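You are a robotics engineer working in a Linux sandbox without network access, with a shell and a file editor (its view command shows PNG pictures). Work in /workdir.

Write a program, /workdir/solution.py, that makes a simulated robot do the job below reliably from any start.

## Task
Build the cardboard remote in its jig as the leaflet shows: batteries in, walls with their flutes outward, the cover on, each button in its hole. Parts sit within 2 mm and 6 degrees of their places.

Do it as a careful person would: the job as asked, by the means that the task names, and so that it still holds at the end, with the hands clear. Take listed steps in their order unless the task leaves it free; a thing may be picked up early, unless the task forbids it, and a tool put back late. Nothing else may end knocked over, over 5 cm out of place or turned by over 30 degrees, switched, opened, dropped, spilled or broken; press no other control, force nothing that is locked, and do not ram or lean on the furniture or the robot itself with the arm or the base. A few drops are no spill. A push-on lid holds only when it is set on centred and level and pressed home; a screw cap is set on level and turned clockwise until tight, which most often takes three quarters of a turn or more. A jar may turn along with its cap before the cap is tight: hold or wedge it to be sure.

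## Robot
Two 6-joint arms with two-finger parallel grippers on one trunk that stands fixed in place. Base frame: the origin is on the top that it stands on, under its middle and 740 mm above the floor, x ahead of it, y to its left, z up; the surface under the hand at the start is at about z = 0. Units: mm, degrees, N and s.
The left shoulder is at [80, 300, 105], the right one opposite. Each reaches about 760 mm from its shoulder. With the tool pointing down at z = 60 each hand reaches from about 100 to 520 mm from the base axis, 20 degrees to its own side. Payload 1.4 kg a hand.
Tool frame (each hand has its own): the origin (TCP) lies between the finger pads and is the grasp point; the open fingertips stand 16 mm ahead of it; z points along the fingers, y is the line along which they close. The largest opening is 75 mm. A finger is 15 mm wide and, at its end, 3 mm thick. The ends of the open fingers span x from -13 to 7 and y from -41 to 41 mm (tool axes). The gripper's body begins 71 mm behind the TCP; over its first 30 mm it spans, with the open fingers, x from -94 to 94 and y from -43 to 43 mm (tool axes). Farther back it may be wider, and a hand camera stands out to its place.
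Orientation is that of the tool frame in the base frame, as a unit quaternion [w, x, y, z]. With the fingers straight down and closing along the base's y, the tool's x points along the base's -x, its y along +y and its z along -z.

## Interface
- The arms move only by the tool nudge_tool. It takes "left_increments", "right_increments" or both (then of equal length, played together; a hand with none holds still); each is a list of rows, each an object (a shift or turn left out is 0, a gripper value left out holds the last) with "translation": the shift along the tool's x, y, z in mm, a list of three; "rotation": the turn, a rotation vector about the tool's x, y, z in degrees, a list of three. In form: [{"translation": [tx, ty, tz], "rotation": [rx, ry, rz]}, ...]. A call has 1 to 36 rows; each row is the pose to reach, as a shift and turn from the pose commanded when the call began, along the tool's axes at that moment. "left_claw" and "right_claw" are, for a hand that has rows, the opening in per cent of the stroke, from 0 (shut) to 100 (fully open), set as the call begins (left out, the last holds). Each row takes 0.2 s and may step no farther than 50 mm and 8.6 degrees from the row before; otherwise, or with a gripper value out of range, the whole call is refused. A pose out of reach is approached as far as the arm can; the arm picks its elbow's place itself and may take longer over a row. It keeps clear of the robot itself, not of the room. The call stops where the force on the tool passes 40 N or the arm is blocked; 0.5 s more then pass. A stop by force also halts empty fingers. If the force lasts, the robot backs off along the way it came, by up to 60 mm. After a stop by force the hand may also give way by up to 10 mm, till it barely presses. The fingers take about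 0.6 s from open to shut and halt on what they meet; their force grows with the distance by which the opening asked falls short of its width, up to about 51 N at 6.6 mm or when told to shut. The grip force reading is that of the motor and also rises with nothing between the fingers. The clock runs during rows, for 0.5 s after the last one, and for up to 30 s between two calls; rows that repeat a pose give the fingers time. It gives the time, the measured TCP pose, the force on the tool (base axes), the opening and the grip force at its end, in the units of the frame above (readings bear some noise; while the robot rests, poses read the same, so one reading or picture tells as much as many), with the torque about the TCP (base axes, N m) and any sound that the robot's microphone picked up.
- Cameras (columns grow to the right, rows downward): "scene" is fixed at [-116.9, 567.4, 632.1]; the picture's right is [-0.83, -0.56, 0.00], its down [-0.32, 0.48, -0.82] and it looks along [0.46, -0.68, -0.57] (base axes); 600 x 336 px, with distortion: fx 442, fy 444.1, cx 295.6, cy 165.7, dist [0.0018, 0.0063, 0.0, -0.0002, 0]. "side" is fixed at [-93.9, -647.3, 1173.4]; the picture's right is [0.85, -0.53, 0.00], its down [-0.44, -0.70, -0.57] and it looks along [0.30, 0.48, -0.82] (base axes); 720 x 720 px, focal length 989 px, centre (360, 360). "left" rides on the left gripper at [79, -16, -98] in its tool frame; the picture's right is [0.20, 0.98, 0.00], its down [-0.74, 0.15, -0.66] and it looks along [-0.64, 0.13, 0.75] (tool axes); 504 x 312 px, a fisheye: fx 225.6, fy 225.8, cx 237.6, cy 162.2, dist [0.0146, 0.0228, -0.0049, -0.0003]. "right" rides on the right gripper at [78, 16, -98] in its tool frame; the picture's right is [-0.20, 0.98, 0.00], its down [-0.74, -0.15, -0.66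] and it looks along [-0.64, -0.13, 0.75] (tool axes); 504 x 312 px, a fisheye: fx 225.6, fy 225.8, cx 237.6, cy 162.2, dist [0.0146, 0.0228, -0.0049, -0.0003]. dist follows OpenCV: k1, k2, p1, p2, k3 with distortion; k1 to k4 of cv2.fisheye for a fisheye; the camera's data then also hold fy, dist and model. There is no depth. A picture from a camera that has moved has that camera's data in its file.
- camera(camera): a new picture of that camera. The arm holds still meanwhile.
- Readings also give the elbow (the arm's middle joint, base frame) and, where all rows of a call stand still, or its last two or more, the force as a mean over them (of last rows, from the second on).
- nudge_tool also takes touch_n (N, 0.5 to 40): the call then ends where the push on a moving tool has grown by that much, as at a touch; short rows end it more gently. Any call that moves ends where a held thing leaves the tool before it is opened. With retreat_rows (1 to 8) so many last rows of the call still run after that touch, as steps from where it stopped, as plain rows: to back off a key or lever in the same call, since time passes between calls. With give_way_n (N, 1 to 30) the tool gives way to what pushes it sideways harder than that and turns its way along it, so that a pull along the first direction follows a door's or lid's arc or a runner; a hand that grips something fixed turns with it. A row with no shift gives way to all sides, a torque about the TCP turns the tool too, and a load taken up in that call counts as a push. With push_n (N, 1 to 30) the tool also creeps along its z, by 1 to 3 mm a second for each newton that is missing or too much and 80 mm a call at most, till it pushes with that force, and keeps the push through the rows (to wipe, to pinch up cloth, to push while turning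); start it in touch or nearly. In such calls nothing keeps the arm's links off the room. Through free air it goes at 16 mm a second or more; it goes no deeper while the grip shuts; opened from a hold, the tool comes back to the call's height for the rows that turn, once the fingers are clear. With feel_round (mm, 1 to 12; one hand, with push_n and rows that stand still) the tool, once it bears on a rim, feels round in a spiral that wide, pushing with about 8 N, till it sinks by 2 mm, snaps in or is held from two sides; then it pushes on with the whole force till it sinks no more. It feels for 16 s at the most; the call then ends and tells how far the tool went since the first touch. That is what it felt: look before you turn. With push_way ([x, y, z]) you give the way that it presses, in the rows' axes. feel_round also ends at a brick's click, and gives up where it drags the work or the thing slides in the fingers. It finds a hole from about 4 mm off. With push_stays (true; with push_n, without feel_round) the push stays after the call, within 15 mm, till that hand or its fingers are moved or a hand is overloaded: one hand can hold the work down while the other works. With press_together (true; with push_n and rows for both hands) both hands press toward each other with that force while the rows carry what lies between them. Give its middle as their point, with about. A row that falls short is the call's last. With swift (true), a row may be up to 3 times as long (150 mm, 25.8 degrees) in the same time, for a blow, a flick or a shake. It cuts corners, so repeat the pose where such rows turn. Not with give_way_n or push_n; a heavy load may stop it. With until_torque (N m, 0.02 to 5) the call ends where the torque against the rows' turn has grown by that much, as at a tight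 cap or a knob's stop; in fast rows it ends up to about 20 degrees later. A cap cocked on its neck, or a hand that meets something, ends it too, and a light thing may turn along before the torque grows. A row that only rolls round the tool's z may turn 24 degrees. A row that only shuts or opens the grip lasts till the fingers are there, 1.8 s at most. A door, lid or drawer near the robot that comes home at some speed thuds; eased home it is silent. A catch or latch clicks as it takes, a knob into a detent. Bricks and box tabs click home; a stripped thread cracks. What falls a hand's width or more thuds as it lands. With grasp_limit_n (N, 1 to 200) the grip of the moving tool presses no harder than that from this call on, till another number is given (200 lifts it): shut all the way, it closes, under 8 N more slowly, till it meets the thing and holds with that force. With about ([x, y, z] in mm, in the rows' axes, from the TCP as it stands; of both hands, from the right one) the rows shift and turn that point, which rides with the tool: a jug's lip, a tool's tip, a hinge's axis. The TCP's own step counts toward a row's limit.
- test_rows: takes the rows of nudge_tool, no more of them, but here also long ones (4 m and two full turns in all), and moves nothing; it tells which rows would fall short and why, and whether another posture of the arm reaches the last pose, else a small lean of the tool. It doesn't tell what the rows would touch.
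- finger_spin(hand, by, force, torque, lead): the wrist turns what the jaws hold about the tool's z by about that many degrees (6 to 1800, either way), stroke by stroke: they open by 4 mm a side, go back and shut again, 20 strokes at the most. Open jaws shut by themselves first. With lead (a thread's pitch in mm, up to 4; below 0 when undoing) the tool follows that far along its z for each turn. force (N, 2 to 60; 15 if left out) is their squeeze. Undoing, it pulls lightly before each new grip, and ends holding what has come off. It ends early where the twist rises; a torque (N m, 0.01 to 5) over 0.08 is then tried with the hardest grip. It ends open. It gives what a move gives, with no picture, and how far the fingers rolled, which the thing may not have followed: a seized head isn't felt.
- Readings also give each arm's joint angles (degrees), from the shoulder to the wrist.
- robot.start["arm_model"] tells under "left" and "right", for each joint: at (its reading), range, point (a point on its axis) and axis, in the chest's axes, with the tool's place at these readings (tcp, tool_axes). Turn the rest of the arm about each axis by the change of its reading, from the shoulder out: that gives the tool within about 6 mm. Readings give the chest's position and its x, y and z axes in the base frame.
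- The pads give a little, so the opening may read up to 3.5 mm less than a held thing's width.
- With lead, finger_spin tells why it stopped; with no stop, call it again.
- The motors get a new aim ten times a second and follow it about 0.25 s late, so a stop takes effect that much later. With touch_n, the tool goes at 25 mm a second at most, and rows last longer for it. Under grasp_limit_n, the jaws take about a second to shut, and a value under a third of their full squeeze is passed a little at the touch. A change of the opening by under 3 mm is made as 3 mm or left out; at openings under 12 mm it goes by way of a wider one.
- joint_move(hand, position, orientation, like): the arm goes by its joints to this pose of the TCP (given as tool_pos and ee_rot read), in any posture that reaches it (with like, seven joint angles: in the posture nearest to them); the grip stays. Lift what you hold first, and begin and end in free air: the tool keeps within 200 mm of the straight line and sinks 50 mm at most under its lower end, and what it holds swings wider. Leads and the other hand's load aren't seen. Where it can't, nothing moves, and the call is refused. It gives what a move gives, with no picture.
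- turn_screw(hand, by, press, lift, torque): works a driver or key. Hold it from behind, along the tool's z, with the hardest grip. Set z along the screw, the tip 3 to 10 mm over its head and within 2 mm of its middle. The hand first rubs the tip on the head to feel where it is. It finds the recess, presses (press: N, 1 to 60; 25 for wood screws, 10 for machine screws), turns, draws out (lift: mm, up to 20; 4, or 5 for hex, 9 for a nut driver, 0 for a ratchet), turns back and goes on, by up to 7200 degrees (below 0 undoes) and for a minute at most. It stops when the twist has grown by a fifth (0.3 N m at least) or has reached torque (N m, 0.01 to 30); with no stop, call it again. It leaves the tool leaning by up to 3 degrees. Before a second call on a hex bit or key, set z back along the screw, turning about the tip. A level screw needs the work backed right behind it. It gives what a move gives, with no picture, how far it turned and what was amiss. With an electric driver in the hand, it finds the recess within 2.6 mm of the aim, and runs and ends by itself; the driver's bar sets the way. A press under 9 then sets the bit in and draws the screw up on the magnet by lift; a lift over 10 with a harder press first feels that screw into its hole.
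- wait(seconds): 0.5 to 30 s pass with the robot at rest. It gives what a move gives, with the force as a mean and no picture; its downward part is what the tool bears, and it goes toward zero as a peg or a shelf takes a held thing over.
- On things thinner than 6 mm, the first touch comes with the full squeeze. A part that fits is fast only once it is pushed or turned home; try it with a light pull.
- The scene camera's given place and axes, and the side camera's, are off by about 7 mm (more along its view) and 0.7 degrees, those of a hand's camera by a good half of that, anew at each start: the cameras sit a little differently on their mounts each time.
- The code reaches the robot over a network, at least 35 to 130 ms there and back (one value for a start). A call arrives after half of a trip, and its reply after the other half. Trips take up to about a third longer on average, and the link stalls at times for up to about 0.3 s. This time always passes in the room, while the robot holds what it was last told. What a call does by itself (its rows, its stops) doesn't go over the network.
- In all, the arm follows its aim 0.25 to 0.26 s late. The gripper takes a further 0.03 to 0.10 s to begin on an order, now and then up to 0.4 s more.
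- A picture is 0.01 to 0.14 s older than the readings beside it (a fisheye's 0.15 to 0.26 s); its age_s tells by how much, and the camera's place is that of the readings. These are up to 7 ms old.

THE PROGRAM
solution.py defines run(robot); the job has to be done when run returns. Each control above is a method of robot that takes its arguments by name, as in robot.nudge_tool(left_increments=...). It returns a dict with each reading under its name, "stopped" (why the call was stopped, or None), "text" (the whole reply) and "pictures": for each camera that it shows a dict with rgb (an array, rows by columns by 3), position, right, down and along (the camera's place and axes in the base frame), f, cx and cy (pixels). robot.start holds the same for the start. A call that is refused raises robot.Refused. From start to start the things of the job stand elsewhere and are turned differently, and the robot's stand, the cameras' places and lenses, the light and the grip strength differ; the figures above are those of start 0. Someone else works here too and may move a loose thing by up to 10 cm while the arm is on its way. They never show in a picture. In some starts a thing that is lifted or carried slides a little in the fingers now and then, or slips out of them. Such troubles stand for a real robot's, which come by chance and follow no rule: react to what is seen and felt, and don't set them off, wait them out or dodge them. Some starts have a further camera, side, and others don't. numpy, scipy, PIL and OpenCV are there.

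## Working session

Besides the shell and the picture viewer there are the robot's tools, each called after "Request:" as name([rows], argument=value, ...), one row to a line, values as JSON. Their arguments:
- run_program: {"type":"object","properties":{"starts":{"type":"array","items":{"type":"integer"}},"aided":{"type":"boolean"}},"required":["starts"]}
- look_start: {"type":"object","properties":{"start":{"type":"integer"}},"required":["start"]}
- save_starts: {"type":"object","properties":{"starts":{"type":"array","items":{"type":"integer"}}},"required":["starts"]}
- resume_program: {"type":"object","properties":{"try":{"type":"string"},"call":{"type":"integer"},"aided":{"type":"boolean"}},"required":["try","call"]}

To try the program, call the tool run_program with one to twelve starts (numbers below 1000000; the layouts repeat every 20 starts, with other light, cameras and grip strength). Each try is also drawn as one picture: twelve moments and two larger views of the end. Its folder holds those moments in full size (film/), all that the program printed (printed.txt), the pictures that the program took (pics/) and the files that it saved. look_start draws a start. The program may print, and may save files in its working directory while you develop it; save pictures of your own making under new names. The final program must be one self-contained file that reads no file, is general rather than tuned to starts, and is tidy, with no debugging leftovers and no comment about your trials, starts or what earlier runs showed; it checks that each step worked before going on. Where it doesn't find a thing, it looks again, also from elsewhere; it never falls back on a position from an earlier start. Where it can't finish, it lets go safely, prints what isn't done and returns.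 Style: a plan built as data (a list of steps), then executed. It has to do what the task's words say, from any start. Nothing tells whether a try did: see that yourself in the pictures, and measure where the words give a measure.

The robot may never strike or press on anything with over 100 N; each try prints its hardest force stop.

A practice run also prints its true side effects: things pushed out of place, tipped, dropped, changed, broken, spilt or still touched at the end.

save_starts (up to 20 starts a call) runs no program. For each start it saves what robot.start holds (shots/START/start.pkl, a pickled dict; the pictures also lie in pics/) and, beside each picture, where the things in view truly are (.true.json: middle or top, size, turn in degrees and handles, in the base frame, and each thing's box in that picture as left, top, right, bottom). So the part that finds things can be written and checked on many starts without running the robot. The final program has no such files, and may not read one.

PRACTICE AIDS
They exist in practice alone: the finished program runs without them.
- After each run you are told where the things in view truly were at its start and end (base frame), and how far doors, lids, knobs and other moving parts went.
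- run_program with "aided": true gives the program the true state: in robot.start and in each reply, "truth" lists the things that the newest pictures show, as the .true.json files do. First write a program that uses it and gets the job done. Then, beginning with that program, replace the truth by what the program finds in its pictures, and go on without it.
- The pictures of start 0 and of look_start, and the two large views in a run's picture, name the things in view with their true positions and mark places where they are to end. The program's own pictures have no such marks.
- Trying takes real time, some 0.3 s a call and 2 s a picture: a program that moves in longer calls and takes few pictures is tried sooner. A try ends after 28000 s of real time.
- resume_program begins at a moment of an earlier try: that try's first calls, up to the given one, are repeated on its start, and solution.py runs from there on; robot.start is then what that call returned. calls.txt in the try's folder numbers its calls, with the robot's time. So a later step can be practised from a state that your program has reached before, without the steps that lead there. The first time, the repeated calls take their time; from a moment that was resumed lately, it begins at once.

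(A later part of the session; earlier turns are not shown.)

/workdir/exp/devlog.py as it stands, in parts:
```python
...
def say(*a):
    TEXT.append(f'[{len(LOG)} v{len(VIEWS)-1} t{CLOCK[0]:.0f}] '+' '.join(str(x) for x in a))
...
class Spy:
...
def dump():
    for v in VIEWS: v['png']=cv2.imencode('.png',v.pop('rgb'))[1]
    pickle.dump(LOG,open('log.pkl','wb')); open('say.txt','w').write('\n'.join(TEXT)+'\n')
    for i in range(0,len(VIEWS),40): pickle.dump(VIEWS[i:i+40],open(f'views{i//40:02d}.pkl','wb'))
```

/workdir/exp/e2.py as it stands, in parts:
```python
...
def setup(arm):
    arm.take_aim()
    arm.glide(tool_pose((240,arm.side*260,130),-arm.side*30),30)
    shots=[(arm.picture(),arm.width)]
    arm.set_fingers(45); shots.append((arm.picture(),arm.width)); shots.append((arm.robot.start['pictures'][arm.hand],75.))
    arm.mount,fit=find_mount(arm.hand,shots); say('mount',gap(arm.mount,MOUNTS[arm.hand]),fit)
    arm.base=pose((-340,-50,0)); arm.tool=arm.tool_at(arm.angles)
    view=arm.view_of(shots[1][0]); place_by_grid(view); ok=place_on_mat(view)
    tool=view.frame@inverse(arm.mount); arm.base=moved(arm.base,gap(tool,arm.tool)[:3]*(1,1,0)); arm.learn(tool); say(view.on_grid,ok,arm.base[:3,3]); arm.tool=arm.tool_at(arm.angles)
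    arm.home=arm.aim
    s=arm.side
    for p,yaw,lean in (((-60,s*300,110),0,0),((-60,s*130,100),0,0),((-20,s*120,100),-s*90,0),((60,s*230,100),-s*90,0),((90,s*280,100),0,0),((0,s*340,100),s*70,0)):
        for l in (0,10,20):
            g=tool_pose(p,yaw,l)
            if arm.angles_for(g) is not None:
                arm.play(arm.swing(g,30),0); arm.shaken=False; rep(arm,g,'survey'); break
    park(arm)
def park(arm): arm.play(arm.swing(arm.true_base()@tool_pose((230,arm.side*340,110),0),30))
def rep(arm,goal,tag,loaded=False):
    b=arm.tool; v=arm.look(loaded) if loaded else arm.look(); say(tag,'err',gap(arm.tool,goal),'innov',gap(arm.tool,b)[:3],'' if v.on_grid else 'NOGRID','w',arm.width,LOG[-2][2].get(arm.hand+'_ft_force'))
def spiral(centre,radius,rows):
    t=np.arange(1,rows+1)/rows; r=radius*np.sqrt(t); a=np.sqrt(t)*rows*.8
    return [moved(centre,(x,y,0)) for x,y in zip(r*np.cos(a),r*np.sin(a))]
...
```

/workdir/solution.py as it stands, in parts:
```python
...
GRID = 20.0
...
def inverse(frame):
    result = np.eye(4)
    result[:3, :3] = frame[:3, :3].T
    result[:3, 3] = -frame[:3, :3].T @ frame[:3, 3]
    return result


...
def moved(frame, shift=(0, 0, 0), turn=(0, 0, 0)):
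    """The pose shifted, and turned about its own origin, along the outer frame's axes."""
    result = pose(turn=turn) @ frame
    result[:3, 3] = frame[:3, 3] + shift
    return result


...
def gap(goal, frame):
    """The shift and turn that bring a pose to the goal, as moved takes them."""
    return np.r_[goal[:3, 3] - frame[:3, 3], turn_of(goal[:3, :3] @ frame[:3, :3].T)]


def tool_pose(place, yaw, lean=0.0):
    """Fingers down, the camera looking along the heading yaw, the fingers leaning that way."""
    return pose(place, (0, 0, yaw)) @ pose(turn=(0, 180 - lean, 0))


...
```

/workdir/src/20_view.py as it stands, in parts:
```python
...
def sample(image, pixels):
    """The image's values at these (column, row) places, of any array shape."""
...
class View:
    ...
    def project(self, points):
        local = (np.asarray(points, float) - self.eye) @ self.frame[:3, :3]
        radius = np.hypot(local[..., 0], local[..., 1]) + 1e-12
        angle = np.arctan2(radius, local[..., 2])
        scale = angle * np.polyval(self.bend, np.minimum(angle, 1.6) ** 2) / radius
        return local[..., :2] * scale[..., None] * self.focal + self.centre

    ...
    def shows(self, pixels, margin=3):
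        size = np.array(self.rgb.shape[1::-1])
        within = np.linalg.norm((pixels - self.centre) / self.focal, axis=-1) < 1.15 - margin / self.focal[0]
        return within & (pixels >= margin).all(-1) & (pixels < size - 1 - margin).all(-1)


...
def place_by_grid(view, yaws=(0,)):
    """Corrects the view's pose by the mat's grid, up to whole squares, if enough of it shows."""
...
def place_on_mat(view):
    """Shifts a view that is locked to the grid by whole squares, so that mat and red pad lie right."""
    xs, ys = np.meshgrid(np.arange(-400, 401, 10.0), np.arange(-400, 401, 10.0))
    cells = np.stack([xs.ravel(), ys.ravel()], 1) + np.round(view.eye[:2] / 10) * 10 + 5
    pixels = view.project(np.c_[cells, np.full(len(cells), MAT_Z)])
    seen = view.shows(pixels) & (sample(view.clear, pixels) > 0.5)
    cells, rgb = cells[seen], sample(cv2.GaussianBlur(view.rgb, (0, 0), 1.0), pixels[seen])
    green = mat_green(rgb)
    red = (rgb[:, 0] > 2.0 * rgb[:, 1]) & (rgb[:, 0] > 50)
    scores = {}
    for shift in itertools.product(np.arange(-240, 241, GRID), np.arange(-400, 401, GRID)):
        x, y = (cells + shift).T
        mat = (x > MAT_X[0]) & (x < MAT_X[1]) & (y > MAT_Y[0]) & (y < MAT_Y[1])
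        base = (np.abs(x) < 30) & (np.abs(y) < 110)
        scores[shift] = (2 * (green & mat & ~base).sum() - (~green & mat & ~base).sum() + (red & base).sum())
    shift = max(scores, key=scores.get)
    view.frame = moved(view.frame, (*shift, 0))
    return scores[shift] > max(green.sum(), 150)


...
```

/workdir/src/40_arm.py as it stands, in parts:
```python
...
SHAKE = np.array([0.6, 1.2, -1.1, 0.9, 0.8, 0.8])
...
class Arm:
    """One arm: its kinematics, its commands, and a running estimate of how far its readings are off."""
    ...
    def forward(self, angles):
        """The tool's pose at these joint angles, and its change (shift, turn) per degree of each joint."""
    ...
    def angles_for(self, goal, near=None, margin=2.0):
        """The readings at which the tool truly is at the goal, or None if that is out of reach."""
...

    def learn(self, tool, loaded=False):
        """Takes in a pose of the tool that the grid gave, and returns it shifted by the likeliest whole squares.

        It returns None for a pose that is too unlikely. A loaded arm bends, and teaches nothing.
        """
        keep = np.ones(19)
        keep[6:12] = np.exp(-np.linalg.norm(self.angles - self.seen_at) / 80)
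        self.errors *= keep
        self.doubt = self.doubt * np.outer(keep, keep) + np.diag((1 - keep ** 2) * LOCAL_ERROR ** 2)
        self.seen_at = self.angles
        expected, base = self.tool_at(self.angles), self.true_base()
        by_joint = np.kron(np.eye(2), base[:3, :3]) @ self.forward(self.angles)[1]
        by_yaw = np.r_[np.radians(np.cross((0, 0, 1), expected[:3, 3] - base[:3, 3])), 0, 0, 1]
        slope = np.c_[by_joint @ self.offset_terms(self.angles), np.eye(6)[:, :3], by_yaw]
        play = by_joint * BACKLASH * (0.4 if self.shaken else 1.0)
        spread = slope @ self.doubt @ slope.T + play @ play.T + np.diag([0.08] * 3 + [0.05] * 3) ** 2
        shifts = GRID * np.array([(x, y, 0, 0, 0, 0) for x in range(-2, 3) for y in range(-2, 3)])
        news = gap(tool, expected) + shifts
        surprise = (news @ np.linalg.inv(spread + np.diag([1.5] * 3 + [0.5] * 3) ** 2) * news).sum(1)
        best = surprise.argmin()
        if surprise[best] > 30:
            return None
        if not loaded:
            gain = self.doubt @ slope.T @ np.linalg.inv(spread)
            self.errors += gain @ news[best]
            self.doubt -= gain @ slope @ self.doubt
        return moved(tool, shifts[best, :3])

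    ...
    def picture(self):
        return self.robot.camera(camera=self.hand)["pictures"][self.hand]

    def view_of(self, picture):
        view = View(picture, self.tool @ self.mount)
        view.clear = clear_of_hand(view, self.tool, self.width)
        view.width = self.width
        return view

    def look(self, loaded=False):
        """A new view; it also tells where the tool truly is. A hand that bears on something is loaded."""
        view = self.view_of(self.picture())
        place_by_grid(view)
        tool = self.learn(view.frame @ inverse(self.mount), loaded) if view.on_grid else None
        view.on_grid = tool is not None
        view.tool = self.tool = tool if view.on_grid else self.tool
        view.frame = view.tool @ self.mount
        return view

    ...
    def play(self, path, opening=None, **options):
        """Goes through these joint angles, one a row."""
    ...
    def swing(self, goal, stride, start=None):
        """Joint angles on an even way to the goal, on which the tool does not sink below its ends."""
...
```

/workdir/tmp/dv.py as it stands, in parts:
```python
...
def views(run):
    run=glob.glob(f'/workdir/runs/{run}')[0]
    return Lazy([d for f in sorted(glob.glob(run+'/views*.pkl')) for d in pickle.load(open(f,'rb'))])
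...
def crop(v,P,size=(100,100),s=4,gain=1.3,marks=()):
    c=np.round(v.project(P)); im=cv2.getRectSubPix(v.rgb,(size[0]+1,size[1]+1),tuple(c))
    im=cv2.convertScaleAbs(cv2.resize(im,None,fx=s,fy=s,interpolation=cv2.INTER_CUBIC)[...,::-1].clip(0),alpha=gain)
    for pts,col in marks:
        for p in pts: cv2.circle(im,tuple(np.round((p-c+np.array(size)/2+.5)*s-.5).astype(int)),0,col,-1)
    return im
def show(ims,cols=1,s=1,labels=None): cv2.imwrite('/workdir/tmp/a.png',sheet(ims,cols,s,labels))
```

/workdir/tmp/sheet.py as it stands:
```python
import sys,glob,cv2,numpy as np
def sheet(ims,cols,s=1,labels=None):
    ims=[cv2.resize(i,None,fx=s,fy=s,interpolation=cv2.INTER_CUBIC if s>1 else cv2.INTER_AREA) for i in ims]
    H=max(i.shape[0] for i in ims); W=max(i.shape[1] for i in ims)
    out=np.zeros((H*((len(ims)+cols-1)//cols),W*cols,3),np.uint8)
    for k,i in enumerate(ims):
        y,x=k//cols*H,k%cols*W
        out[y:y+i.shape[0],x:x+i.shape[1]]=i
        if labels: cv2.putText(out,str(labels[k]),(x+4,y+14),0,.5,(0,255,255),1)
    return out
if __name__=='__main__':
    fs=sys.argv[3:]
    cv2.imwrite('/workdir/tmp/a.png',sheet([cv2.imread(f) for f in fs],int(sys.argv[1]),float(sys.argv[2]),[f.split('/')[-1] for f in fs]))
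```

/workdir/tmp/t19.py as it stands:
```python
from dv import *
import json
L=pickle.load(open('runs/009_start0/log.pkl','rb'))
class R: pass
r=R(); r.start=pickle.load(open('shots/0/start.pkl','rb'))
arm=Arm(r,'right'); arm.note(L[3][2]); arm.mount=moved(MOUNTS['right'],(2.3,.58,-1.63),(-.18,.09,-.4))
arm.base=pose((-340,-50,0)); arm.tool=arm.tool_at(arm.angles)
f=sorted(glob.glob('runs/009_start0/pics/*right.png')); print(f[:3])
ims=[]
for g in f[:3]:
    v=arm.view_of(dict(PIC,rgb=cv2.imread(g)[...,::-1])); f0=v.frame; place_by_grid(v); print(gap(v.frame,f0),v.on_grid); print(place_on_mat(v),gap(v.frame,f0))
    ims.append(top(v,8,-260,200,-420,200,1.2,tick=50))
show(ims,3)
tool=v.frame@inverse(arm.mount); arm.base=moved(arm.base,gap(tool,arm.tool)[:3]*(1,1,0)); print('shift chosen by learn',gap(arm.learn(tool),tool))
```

View /workdir/tmp/a.png

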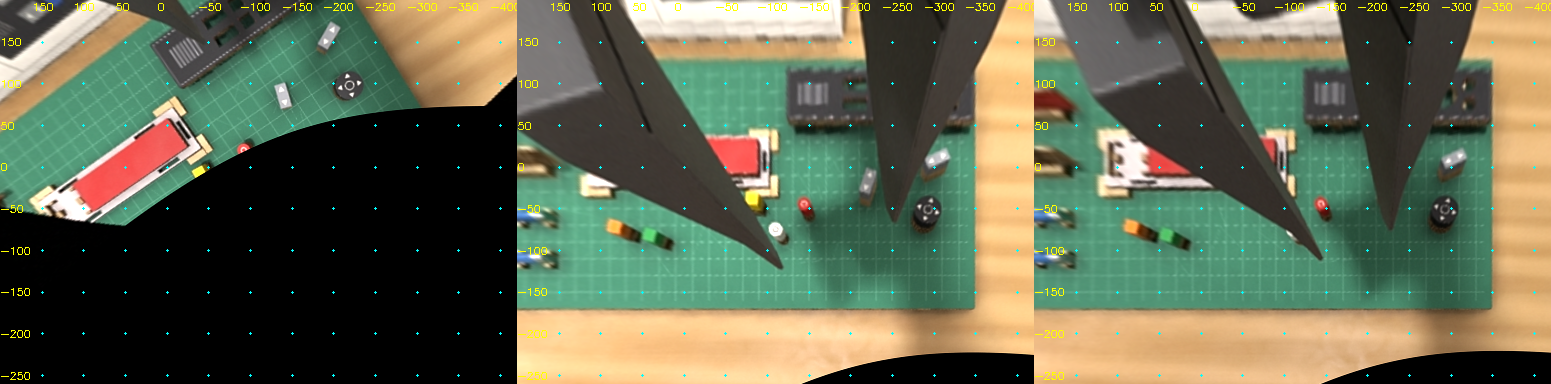

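```bash
cd /workdir && cat >> tmp/t19.py <<'E'
tool=v.frame@inverse(arm.mount); arm.base=moved(arm.base,gap(tool,arm.tool)[:3]*(1,1,0)); print('shift chosen by learn',gap(arm.learn(tool),tool))
E
python tmp/t19.py | tail -1
python - <<'E'
s=open('/workdir/src/40_arm.py').read()
s=s.replace('''    def learn(self, tool, loaded=False):
        """Takes in a pose of the tool that the grid gave, and returns it shifted by the likeliest whole squares.
''','''    def learn(self, tool, loaded=False, squares=2):
        """Takes in a pose of the tool that the grid gave, and returns it shifted by the likeliest whole squares.
''')
s=s.replace("shifts = GRID * np.array([(x, y, 0, 0, 0, 0) for x in range(-2, 3) for y in range(-2, 3)])",
"shifts = GRID * np.array([(x, y, 0, 0, 0, 0) for x, y in itertools.product(range(-squares, squares + 1), repeat=2)])")
s=s.replace('''    def look(self, loaded=False):
        """A new view; it also tells where the tool truly is. A hand that bears on something is loaded."""
        view = self.view_of(self.picture())
        place_by_grid(view)
        tool = self.learn(view.frame @ inverse(self.mount), loaded) if view.on_grid else None
''','''    def look(self, loaded=False, wide=False):
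        """A new view; it also tells where the tool truly is. In a wide one the mat's outline is used too."""
        view = self.view_of(self.picture())
        place_by_grid(view)
        squares = 0 if wide and view.on_grid and place_on_mat(view) else 2
        tool = self.learn(view.frame @ inverse(self.mount), loaded, squares) if view.on_grid else None
''')
open('/workdir/src/40_arm.py','w').write(s)
s=open('/workdir/src/20_view.py').read()
s=s.replace('''    shift = max(scores, key=scores.get)
    view.frame = moved(view.frame, (*shift, 0))
    return scores[shift] > max(green.sum(), 150)
''','''    rival, shift = sorted(scores, key=scores.get)[-2:]
    sure = scores[shift] > max(green.sum(), 150, scores[rival] + 25)
    if sure:
        view.frame = moved(view.frame, (*shift, 0))
    return sure
''').replace('so that mat and red pad lie right."""','so that mat and red pad lie right, if it can tell."""')
open('/workdir/src/20_view.py','w').write(s)
e=open('/workdir/exp/e2.py').read()
head=e[:e.index('def spiral')].replace('arm.learn(tool);','arm.learn(tool,squares=0);').replace("rep(arm,g,'survey')","b=arm.tool; v=arm.look(wide=True); say('survey',v.on_grid,gap(arm.tool,b))")
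open('/workdir/exp/e3.py','w').write(head+'''
ID=[]
def note(arm,tag,q0,**k): ID.append(dict(hand=arm.hand,tag=tag,q0=q0,aim=arm.aim,q=arm.angles,tool=arm.tool,J=arm.forward(q0)[1],**k))
def alt(q,sizes,sign=1,mask=1): return [q+SHAKE*mask*a*sign*(-1)**(len(sizes)-i) for i,a in enumerate(sizes)]+[q]
def ident(arm,g,rng,post):
    arm.play(arm.swing(g,30),12); q0=arm.angles_for(g)
    for s in (1.6,1.3,1.1,.9,.75,.6):
        for sign in (1,-1,1,-1):
            arm.play(alt(q0,[s]*5,sign)); note(arm,'amp',q0,s=s,sign=sign,post=post)
    for kind,sizes in enumerate((np.linspace(1.3,.5,8),np.linspace(1.1,.3,16),np.linspace(1.1,.3,30),np.repeat(np.linspace(1.1,.4,8),1)*np.array([1,1,1,1,1,1,1,.5]))):
        for k in range(5):
            arm.play([q0+rng.normal(size=6)*[1,.7,.7,1,1,1]]*2+alt(q0,sizes,(-1)**k)); arm.shaken=True; arm.look(); note(arm,'fade',q0,kind=kind,post=post)
    for k in range(5):
        arm.play(alt(q0,np.linspace(1.1,.3,12))); arm.look(); note(arm,'p0',q0,post=post)
        q1=q0+rng.normal(size=6)*[0,0,0,.2,.3,0]
        arm.play(alt(q1,np.linspace(1.3,.3,10),1,np.array([0,0,0,1,1,0]))); arm.look(); note(arm,'p1',q0,post=post)
        arm.play([q1+np.array([0,a,0,0,0,0]) for a in np.linspace(.3,1.5,5)]); arm.look(loaded=True); note(arm,'p2',q0,post=post)
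def run(robot):
    robot=Spy(robot); rng=np.random.default_rng(0)
    try:
        L,R=Arm(robot,'left'),Arm(robot,'right'); setup(R); setup(L)
        ident(L,tool_pose((0,100,70),0),rng,0); park(L)
        for lean in (0,10,20,30):
            g=tool_pose((0,-20,70),90,lean)
            if R.angles_for(g,margin=3) is not None: ident(R,g,rng,1); break
    except Exception: say(traceback.format_exc())
    pickle.dump(ID,open('id.pkl','wb')); dump()
''')
E
cat src/[0-4]*.py exp/devlog.py exp/e3.py > solution.py; python -c "import ast;ast.parse(open('solution.py').read())"
```

```text
shift chosen by learn [-20.   0.   0.   0.   0.   0.]
```

Request:
run_program(starts=[3,8,14,18,10,19], aided=true)

```text
start 3: the program ran to its end; ended at 402 s after 227 calls; force stops 0; side effects: none; picture: runs/010_start3/film.png
truly, at the start (base frame, mm): long wall middle [399.0, 180.0, 21.0], turned 90.0 degrees; long wall middle [334.0, 180.0, 21.0], turned -90.0 degrees; short wall middle [254.0, 195.0, 21.0], turned 0.0 degrees; short wall middle [254.0, 255.0, 21.0], turned 180.0 degrees; battery middle [274.0, 115.0, 16.0], turned -136.0 degrees; battery middle [226.0, 115.0, 16.0], turned -136.0 degrees; keypad cover middle [404.0, -290.0, 20.0], turned -90.0 degrees; round button middle [330.0, -260.0, 18.0], turned 80.0 degrees; round button middle [267.0, -288.0, 18.0], turned -53.0 degrees; arrow button middle [288.0, -412.0, 15.0], turned 6.0 degrees; square button middle [296.0, -368.0, 18.0], turned -34.0 degrees; square button middle [270.0, -156.0, 18.0], turned 36.0 degrees; square button middle [291.0, -237.0, 18.0], turned -94.0 degrees; square button middle [329.0, -320.0, 18.0], turned -7.0 degrees; bar button middle [345.0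, -392.0, 18.0], turned -159.0 degrees; bar button middle [271.0, -22.0, 18.0], turned -47.0 degrees
truly, at the end (base frame, mm): long wall middle [399.0, 180.0, 21.0], turned 90.0 degrees; long wall middle [334.0, 180.0, 21.0], turned -90.0 degrees; short wall middle [254.0, 195.0, 21.0], turned 0.0 degrees; short wall middle [254.0, 255.0, 21.0], turned 180.0 degrees; battery middle [274.0, 115.0, 16.0], turned -136.0 degrees; battery middle [226.0, 115.0, 16.0], turned -136.0 degrees; keypad cover middle [404.0, -290.0, 20.0], turned -90.0 degrees; round button middle [330.0, -260.0, 18.0], turned 80.0 degrees; round button middle [267.0, -288.0, 18.0], turned -53.0 degrees; arrow button middle [288.0, -412.0, 15.0], turned 6.0 degrees; square button middle [296.0, -368.0, 18.0], turned -34.0 degrees; square button middle [270.0, -156.0, 18.0], turned 36.0 degrees; square button middle [291.0, -237.0, 18.0], turned -94.0 degrees; square button middle [329.0, -320.0, 18.0], turned -7.0 degrees; bar button middle [345.0, -392.0, 18.0], turned -159.0 degrees; bar button middle [271.0, -22.0, 18.0], turned -47.0 degrees

start 8: the program ran to its end; ended at 410 s after 227 calls; force stops 0; side effects: none; picture: runs/010_start8/film.png
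truly, at the start (base frame, mm): long wall middle [449.0, 280.0, 21.0], turned 90.0 degrees; long wall middle [384.0, 280.0, 21.0], turned -90.0 degrees; short wall middle [304.0, 295.0, 21.0], turned 0.0 degrees; short wall middle [304.0, 355.0, 21.0], turned -180.0 degrees; battery middle [324.0, 215.0, 16.0], turned -136.0 degrees; battery middle [276.0, 215.0, 16.0], turned -136.0 degrees; keypad cover middle [454.0, -190.0, 20.0], turned -90.0 degrees; round button middle [297.0, 99.0, 18.0], turned -71.0 degrees; round button middle [374.0, -233.0, 18.0], turned -90.0 degrees; arrow button middle [333.0, -327.0, 15.0], turned -179.0 degrees; square button middle [351.0, -85.0, 18.0], turned 40.0 degrees; square button middle [357.0, -147.0, 18.0], turned 5.0 degrees; square button middle [311.0, -50.0, 18.0], turned -95.0 degrees; square button middle [331.0, 26.0, 18.0], turned 119.0 degrees; bar button middle [389.0, -279.0, 18.0], turned 77.0 degrees; bar button middle [387.0, -108.0, 18.0], turned -23.0 degrees
truly, at the end (base frame, mm): long wall middle [449.0, 280.0, 21.0], turned 90.0 degrees; long wall middle [384.0, 280.0, 21.0], turned -90.0 degrees; short wall middle [304.0, 295.0, 21.0], turned 0.0 degrees; short wall middle [304.0, 355.0, 21.0], turned -180.0 degrees; battery middle [324.0, 215.0, 16.0], turned -136.0 degrees; battery middle [276.0, 215.0, 16.0], turned -136.0 degrees; keypad cover middle [454.0, -190.0, 20.0], turned -90.0 degrees; round button middle [297.0, 99.0, 18.0], turned -71.0 degrees; round button middle [374.0, -233.0, 18.0], turned -90.0 degrees; arrow button middle [292.0, -383.0, 15.0], turned 168.0 degrees; square button middle [351.0, -85.0, 18.0], turned 40.0 degrees; square button middle [357.0, -147.0,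 18.0], turned 5.0 degrees; square button middle [311.0, -50.0, 18.0], turned -95.0 degrees; square button middle [331.0, 26.0, 18.0], turned 119.0 degrees; bar button middle [389.0, -279.0, 18.0], turned 77.0 degrees; bar button middle [387.0, -108.0, 18.0], turned -23.0 degrees

start 14: the program ran to its end; ended at 397 s after 227 calls; force stops 0; side effects: none; picture: runs/010_start14/film.png
truly, at the start (base frame, mm): long wall middle [349.0, 180.0, 21.0], turned 90.0 degrees; long wall middle [284.0, 180.0, 21.0], turned -90.0 degrees; short wall middle [204.0, 195.0, 21.0], turned 0.0 degrees; short wall middle [204.0, 255.0, 21.0], turned -180.0 degrees; battery middle [224.0, 115.0, 16.0], turned -135.0 degrees; battery middle [176.0, 115.0, 16.0], turned -135.0 degrees; keypad cover middle [354.0, -290.0, 20.0], turned -90.0 degrees; round button middle [255.0, -248.0, 18.0], turned -16.0 degrees; round button middle [244.0, -295.0, 18.0], turned -15.0 degrees; arrow button middle [214.0, -375.0, 18.0], turned -90.0 degrees; square button middle [438.0, -317.0, 7.0], turned 90.0 degrees; square button middle [226.0, 26.0, 18.0], turned -13.0 degrees; square button middle [403.0, -282.0, 18.0], turned 80.0 degrees; square button middle [217.0, -119.0, 18.0], turned 104.0 degrees; bar button middle [214.0, -307.0, 18.0], turned -90.0 degrees; bar button middle [267.0, -414.0, 15.0], turned 117.0 degrees
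truly, at the end (base frame, mm): long wall middle [349.0, 180.0, 21.0], turned 90.0 degrees; long wall middle [284.0, 180.0, 21.0], turned -90.0 degrees; short wall middle [204.0, 195.0, 21.0], turned 0.0 degrees; short wall middle [204.0, 255.0, 21.0], turned -180.0 degrees; battery middle [224.0, 115.0, 16.0], turned -135.0 degrees; battery middle [176.0, 115.0, 16.0], turned -135.0 degrees; keypad cover middle [354.0, -290.0, 20.0], turned -90.0 degrees; round button middle [255.0, -248.0, 18.0], turned -16.0 degrees; round button middle [244.0, -295.0, 18.0], turned -15.0 degrees; arrow button middle [214.0, -375.0, 18.0], turned -90.0 degrees; square button middle [438.0, -317.0, 7.0], turned 90.0 degrees; square button middle [226.0, 26.0, 18.0], turned -13.0 degrees; square button middle [403.0, -282.0, 18.0], turned 80.0 degrees; square button middle [217.0, -119.0, 18.0], turned 104.0 degrees; bar button middle [214.0, -307.0, 18.0], turned -90.0 degrees; bar button middle [267.0, -414.0, 15.0], turned 117.0 degrees

start 18: the program ran to its end; ended at 421 s after 227 calls; force stops 0; side effects: none; picture: runs/010_start18/film.png
truly, at the start (base frame, mm): long wall middle [449.0, 330.0, 21.0], turned 90.0 degrees; long wall middle [384.0, 330.0, 21.0], turned -90.0 degrees; short wall middle [304.0, 345.0, 21.0], turned 0.0 degrees; short wall middle [304.0, 405.0, 21.0], turned 180.0 degrees; battery middle [324.0, 265.0, 16.0], turned -130.0 degrees; battery middle [276.0, 265.0, 16.0], turned -130.0 degrees; keypad cover middle [454.0, -140.0, 20.0], turned -90.0 degrees; round button middle [325.0, 41.0, 18.0], turned -138.0 degrees; round button middle [295.0, 88.0, 18.0], turned 175.0 degrees; arrow button middle [315.0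, -252.0, 18.0], turned 140.0 degrees; square button middle [313.0, -89.0, 18.0], turned 26.0 degrees; square button middle [348.0, -80.0, 18.0], turned -159.0 degrees; square button middle [362.0, -111.0, 18.0], turned 150.0 degrees; square button middle [533.0, -149.0, 7.0], turned 88.0 degrees; bar button middle [300.0, 147.0, 18.0], turned 71.0 degrees; bar button middle [303.0, -17.0, 18.0], turned 21.0 degrees
truly, at the end (base frame, mm): long wall middle [449.0, 330.0, 21.0], turned 90.0 degrees; long wall middle [384.0, 330.0, 21.0], turned -90.0 degrees; short wall middle [304.0, 345.0, 21.0], turned 0.0 degrees; short wall middle [304.0, 405.0, 21.0], turned 180.0 degrees; battery middle [324.0, 265.0, 16.0], turned -130.0 degrees; battery middle [276.0, 265.0, 16.0], turned -130.0 degrees; keypad cover middle [454.0, -140.0, 20.0], turned -90.0 degrees; round button middle [325.0, 41.0, 18.0], turned -138.0 degrees; round button middle [295.0, 88.0, 18.0], turned 175.0 degrees; arrow button middle [315.0, -252.0, 18.0], turned 140.0 degrees; square button middle [313.0, -89.0, 18.0], turned 26.0 degrees; square button middle [348.0, -80.0, 18.0], turned -159.0 degrees; square button middle [362.0, -111.0, 18.0], turned 150.0 degrees; square button middle [533.0, -149.0, 7.0], turned 88.0 degrees; bar button middle [300.0, 147.0, 18.0], turned 71.0 degrees; bar button middle [303.0, -17.0, 18.0], turned 21.0 degrees

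start 10: the program ran to its end; ended at 416 s after 227 calls; force stops 0; side effects: none; picture: runs/010_start10/film.png
truly, at the start (base frame, mm): long wall middle [399.0, 230.0, 21.0], turned 90.0 degrees; long wall middle [334.0, 230.0, 21.0], turned -90.0 degrees; short wall middle [254.0, 245.0, 21.0], turned 0.0 degrees; short wall middle [254.0, 305.0, 21.0], turned -180.0 degrees; battery middle [274.0, 165.0, 16.0], turned -131.0 degrees; battery middle [226.0, 165.0, 16.0], turned -131.0 degrees; keypad cover middle [404.0, -240.0, 20.0], turned -90.0 degrees; round button middle [253.0, 64.0, 18.0], turned -130.0 degrees; round button middle [312.0, -372.0, 7.0], turned 1.0 degrees; arrow button middle [264.0, -325.0, 18.0], turned -90.0 degrees; square button middle [316.0, -181.0, 18.0], turned -103.0 degrees; square button middle [288.0, 36.0, 18.0], turned 103.0 degrees; square button middle [285.0, -118.0, 18.0], turned -63.0 degrees; square button middle [285.0, 8.0, 18.0], turned 179.0 degrees; bar button middle [266.0, -55.0, 18.0], turned -97.0 degrees; bar button middle [278.0, -262.0, 18.0], turned -69.0 degrees
truly, at the end (base frame, mm): long wall middle [399.0, 230.0, 21.0], turned 90.0 degrees; long wall middle [334.0, 230.0, 21.0], turned -90.0 degrees; short wall middle [254.0, 245.0, 21.0], turned 0.0 degrees; short wall middle [254.0, 305.0, 21.0], turned -180.0 degrees; battery middle [274.0, 165.0, 16.0], turned -131.0 degrees; battery middle [226.0, 165.0, 16.0], turned -131.0 degrees; keypad cover middle [404.0, -240.0, 20.0], turned -90.0 degrees; round button middle [253.0, 64.0, 18.0], turned -130.0 degrees; round button middle [312.0, -372.0, 7.0], turned 1.0 degrees; arrow button middle [264.0,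 -325.0, 18.0], turned -90.0 degrees; square button middle [316.0, -181.0, 18.0], turned -103.0 degrees; square button middle [288.0, 36.0, 18.0], turned 103.0 degrees; square button middle [285.0, -118.0, 18.0], turned -63.0 degrees; square button middle [285.0, 8.0, 18.0], turned 179.0 degrees; bar button middle [266.0, -55.0, 18.0], turned -97.0 degrees; bar button middle [278.0, -262.0, 18.0], turned -69.0 degrees

start 19: the program ran to its end; ended at 399 s after 227 calls; force stops 0; side effects: none; picture: runs/010_start19/film.png
truly, at the start (base frame, mm): long wall middle [449.0, 380.0, 21.0], turned 90.0 degrees; long wall middle [384.0, 380.0, 21.0], turned -90.0 degrees; short wall middle [304.0, 395.0, 21.0], turned 0.0 degrees; short wall middle [304.0, 455.0, 21.0], turned 180.0 degrees; battery middle [324.0, 315.0, 16.0], turned -134.0 degrees; battery middle [276.0, 315.0, 16.0], turned -134.0 degrees; keypad cover middle [454.0, -90.0, 20.0], turned -90.0 degrees; round button middle [326.0, 37.0, 18.0], turned 51.0 degrees; round button middle [369.0, -1.0, 18.0], turned 7.0 degrees; arrow button middle [353.0, -89.0, 18.0], turned 178.0 degrees; square button middle [397.0, -93.0, 18.0], turned 12.0 degrees; square button middle [320.0, 213.0, 18.0], turned 178.0 degrees; square button middle [360.0, -219.0, 7.0], turned -166.0 degrees; square button middle [366.0, -39.0, 18.0], turned -75.0 degrees; bar button middle [320.0, -10.0, 18.0], turned -70.0 degrees; bar button middle [304.0, 85.0, 18.0], turned -58.0 degrees
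truly, at the end (base frame, mm): long wall middle [449.0, 380.0, 21.0], turned 90.0 degrees; long wall middle [384.0, 380.0, 21.0], turned -90.0 degrees; short wall middle [304.0, 395.0, 21.0], turned 0.0 degrees; short wall middle [304.0, 455.0, 21.0], turned 180.0 degrees; battery middle [324.0, 315.0, 16.0], turned -134.0 degrees; battery middle [276.0, 315.0, 16.0], turned -134.0 degrees; keypad cover middle [454.0, -90.0, 20.0], turned -90.0 degrees; round button middle [326.0, 37.0, 18.0], turned 51.0 degrees; round button middle [369.0, -1.0, 18.0], turned 7.0 degrees; arrow button middle [353.0, -89.0, 18.0], turned 178.0 degrees; square button middle [397.0, -93.0, 18.0], turned 12.0 degrees; square button middle [320.0, 213.0, 18.0], turned 178.0 degrees; square button middle [360.0, -219.0, 7.0], turned -166.0 degrees; square button middle [366.0, -39.0, 18.0], turned -75.0 degrees; bar button middle [320.0, -10.0, 18.0], turned -70.0 degrees; bar button middle [304.0, 85.0, 18.0], turned -58.0 degrees
```

```bash
cd /workdir; grep -l "Trace" runs/010*/say.txt; grep -h "False" runs/010*/say.txt | head; cat > tmp/t20.py <<'E'
import pickle,glob,numpy as np
np.set_printoptions(precision=2,suppress=True,linewidth=200)
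L=pickle.load(open('runs/010_start8/log.pkl','rb')); last=None
for i,(n,k,r) in enumerate(L):
    for t in r.get('truth',[]):
        if 'arrow' in t['name'] and (last is None or np.abs(np.array(t['centre'])-last).max()>3): print(i,r.get('t'),t['centre'],t['yaw'],t['tilt']); last=np.array(t['centre'])
A=[]
for f in sorted(glob.glob('runs/010*/id.pkl')):
    I=pickle.load(open(f,'rb'))
    for d in I: d['run']=f
    A+=I
runs=sorted({d['run'] for d in A})
for post in(0,1):
    print('post',post)
    for s in (1.6,1.3,1.1,.9,.75,.6):
        M=[];T=[]
        for r in runs:
            D=[d for d in A if d['run']==r and d['post']==post and d['tag']=='amp' and d['s']==s]
            a=np.mean([(d['q']-d['q0'])*-d['sign'] for d in D],0); M.append(a); T.append(D[0]['J']@a)
        print(s,'amp',np.mean(M,0),'sd',np.std(M,0),'tool',np.mean(T,0)[:3])
    for kind in range(4):
        D=[d for d in A if d['post']==post and d['tag']=='fade' and d['kind']==kind]
        E=np.array([d['q']-d['q0'] for d in D]); X=np.array([d['J']@(d['q']-d['q0']) for d in D])
        mean={r:np.mean([d['tool'][:3,3] for d in A if d['run']==r and d['post']==post and d['tag']=='fade'],0) for r in runs}
        Y=np.array([d['tool'][:3,3]-mean[d['run']] for d in D])
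        print('kind',kind,'mean',E.mean(0),'sd',E.std(0),'read',X.mean(0)[:3],X.std(0)[:3],'true',Y.std(0))
    P=[[d for d in A if d['post']==post and d['tag']==t] for t in('p0','p1','p2')]
    for a,b,n in((0,1,'wrist'),(1,2,'plunge')):
        dq=np.array([(y['q']-x['q'])-(y['aim']-x['aim']) for x,y in zip(P[a],P[b])])
        want=lambda x,y:(y['aim']-x['aim']) if a==0 else (y['q']-x['q'])*[0,1,0,0,0,0]
        dx=np.array([y['tool'][:3,3]-x['tool'][:3,3]-(x['J']@want(x,y))[:3] for x,y in zip(P[a],P[b])])
        print(n,dq.mean(0),dq.std(0),'true',dx.mean(0),dx.std(0))
E
python tmp/t20.py
```

```text
0 0.8 [333.0, -327.0, 15.0] -179.0 90
17 25.7 [292.0, -383.0, 15.0] 168.0 90
post 0
1.6 amp [ 0.07  0.26 -0.29  0.25  0.19  0.25] sd [0.04 0.06 0.1  0.08 0.05 0.04] tool [ 0.18 -0.1  -0.36]
1.3 amp [ 0.05  0.17 -0.28  0.24  0.17  0.18] sd [0.03 0.03 0.07 0.08 0.06 0.07] tool [ 0.18 -0.06  0.13]
1.1 amp [ 0.04  0.09 -0.18  0.23  0.15  0.17] sd [0.03 0.06 0.07 0.07 0.06 0.04] tool [-0.06  0.17  0.21]
0.9 amp [ 0.02  0.02 -0.09  0.13  0.12  0.08] sd [0.04 0.04 0.06 0.06 0.02 0.04] tool [-0.02  0.16  0.26]
0.75 amp [ 0.04  0.01 -0.07  0.09  0.1   0.08] sd [0.03 0.03 0.07 0.08 0.06 0.05] tool [-0.02  0.04  0.22]
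0.6 amp [ 0.01 -0.01 -0.    0.04  0.02  0.03] sd [0.04 0.04 0.07 0.06 0.06 0.04] tool [-0.11  0.05  0.08]
kind 0 mean [ 0.03  0.09  0.1   0.01  0.04 -0.04] sd [0.07 0.13 0.18 0.14 0.07 0.14] read [-0.51  0.25 -0.88] [0.75 0.53 0.5 ] true [0.76 0.61 0.51]
kind 1 mean [-0.04  0.12  0.14 -0.02  0.01 -0.03] sd [0.1  0.08 0.13 0.1  0.07 0.11] read [-0.41  0.58 -1.21] [0.53 0.61 0.46] true [0.67 0.64 0.43]
kind 2 mean [-0.01  0.1   0.09 -0.    0.02 -0.04] sd [0.05 0.08 0.14 0.11 0.07 0.15] read [-0.35  0.31 -0.9 ] [0.43 0.4  0.34] true [0.52 0.42 0.35]
kind 3 mean [-0.01  0.08  0.12 -0.01  0.06  0.02] sd [0.06 0.12 0.1  0.13 0.07 0.11] read [-0.42  0.43 -0.94] [0.46 0.37 0.63] true [0.54 0.44 0.64]
wrist [ 0.    0.01 -0.04  0.05 -0.01  0.02] [0.1  0.06 0.09 0.11 0.12 0.09] true [-0.12 -0.06  0.18] [0.46 0.29 0.23]
plunge [ 0.02 -0.89  0.01 -0.01  0.01  0.01] [0.07 0.23 0.11 0.15 0.06 0.06] true [ 0.13 -0.06  0.36] [0.27 0.21 0.44]
post 1
1.6 amp [ 0.11  0.22 -0.38  0.3   0.24  0.21] sd [0.03 0.13 0.3  0.25 0.06 0.04] tool [-0.11  0.24  0.14]
1.3 amp [ 0.06  0.1  -0.29  0.27  0.17  0.17] sd [0.03 0.06 0.15 0.15 0.04 0.08] tool [-0.12 -0.    0.58]
1.1 amp [ 0.05  0.08 -0.16  0.12  0.16  0.14] sd [0.03 0.04 0.12 0.1  0.05 0.05] tool [0.06 0.03 0.19]
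0.9 amp [ 0.02  0.06 -0.22  0.19  0.08  0.08] sd [0.04 0.06 0.15 0.06 0.09 0.05] tool [ 0.07 -0.04  0.57]
0.75 amp [ 0.03 -0.01 -0.08  0.12  0.08  0.05] sd [0.03 0.01 0.09 0.11 0.04 0.05] tool [-0.13 -0.14  0.41]
0.6 amp [-0.01  0.   -0.1   0.11 -0.   -0.02] sd [0.01 0.03 0.07 0.04 0.06 0.03] tool [ 0.02 -0.13  0.44]
kind 0 mean [ 0.03  0.03  0.29 -0.1   0.07 -0.02] sd [0.08 0.11 0.26 0.19 0.1  0.12] read [-0.51 -0.55 -1.52] [0.61 0.52 1.43] true [0.55 0.49 1.04]
kind 1 mean [-0.    0.06  0.17 -0.04  0.05 -0.01] sd [0.07 0.11 0.26 0.2  0.07 0.11] read [-0.26 -0.52 -1.18] [0.58 0.47 0.88] true [0.58 0.64 0.71]
kind 2 mean [-0.    0.06  0.19 -0.06  0.05  0.03] sd [0.07 0.14 0.24 0.18 0.07 0.12] read [-0.29 -0.47 -1.23] [0.51 0.42 1.15] true [0.38 0.35 1.1 ]
kind 3 mean [ 0.01  0.2   0.16 -0.02  0.05  0.01] sd [0.07 0.14 0.25 0.2  0.1  0.09] read [-0.42 -0.51 -2.09] [0.43 0.59 1.39] true [0.62 0.9  1.32]
wrist [ 0.01  0.02 -0.13  0.04 -0.04 -0.01] [0.08 0.11 0.33 0.29 0.08 0.12] true [0.11 0.23 0.45] [0.41 0.46 1.09]
plunge [ 0.04 -1.06  0.11 -0.06  0.02  0.01] [0.07 0.26 0.32 0.25 0.07 0.07] true [-0.07 -0.08  0.1 ] [0.4  0.42 1.46]
```

```bash
cd /workdir
cat >> tmp/dv.py <<'E'
def truth(run,call=None):
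    """kit-frame truth of all things as last seen up to that call"""
    L=pickle.load(open(glob.glob(f'/workdir/runs/{run}')[0]+'/log.pkl','rb')); J=None; T=[]
    for n,k,r in L[:call]:
        for t in r.get('truth') or []:
            if J is None and 'cover' in t['name']: J=np.r_[np.array(t['centre'][:2])-(65,-235),0]
            if not any(u['name']==t['name'] and np.abs(np.array(u['centre'])-t['centre']).max()<3 for u in T): T.append(t)
    return [dict(t,p=np.array(t['centre'])-J) for t in T]
E
cat > tmp/t21.py <<'E'
from dv import *
ims=[];lab=[]
for s in (3,8,14,18,10,19):
    C=views(f'010_start{s}')
    for t in truth(f'010_start{s}',40):
        if 'button' in t['name'] and t['tilt']>3:
            V=[i for i in range(6) if C[i].shows(C[i].project(t['p']),10) and sample(C[i].clear,C[i].project(t['p'][None]))[0]>.5]
            V=sorted(V,key=lambda i:np.linalg.norm(C[i].eye-t['p']))[:2]
            for i in V: ims.append(crop(C[i],t['p'],(74,74),4,1.1)); lab.append(f'{s} v{i} {t["name"][:5]}')
show(ims,5,1,lab)
E
python tmp/t21.py
```

```text
(no output)
```

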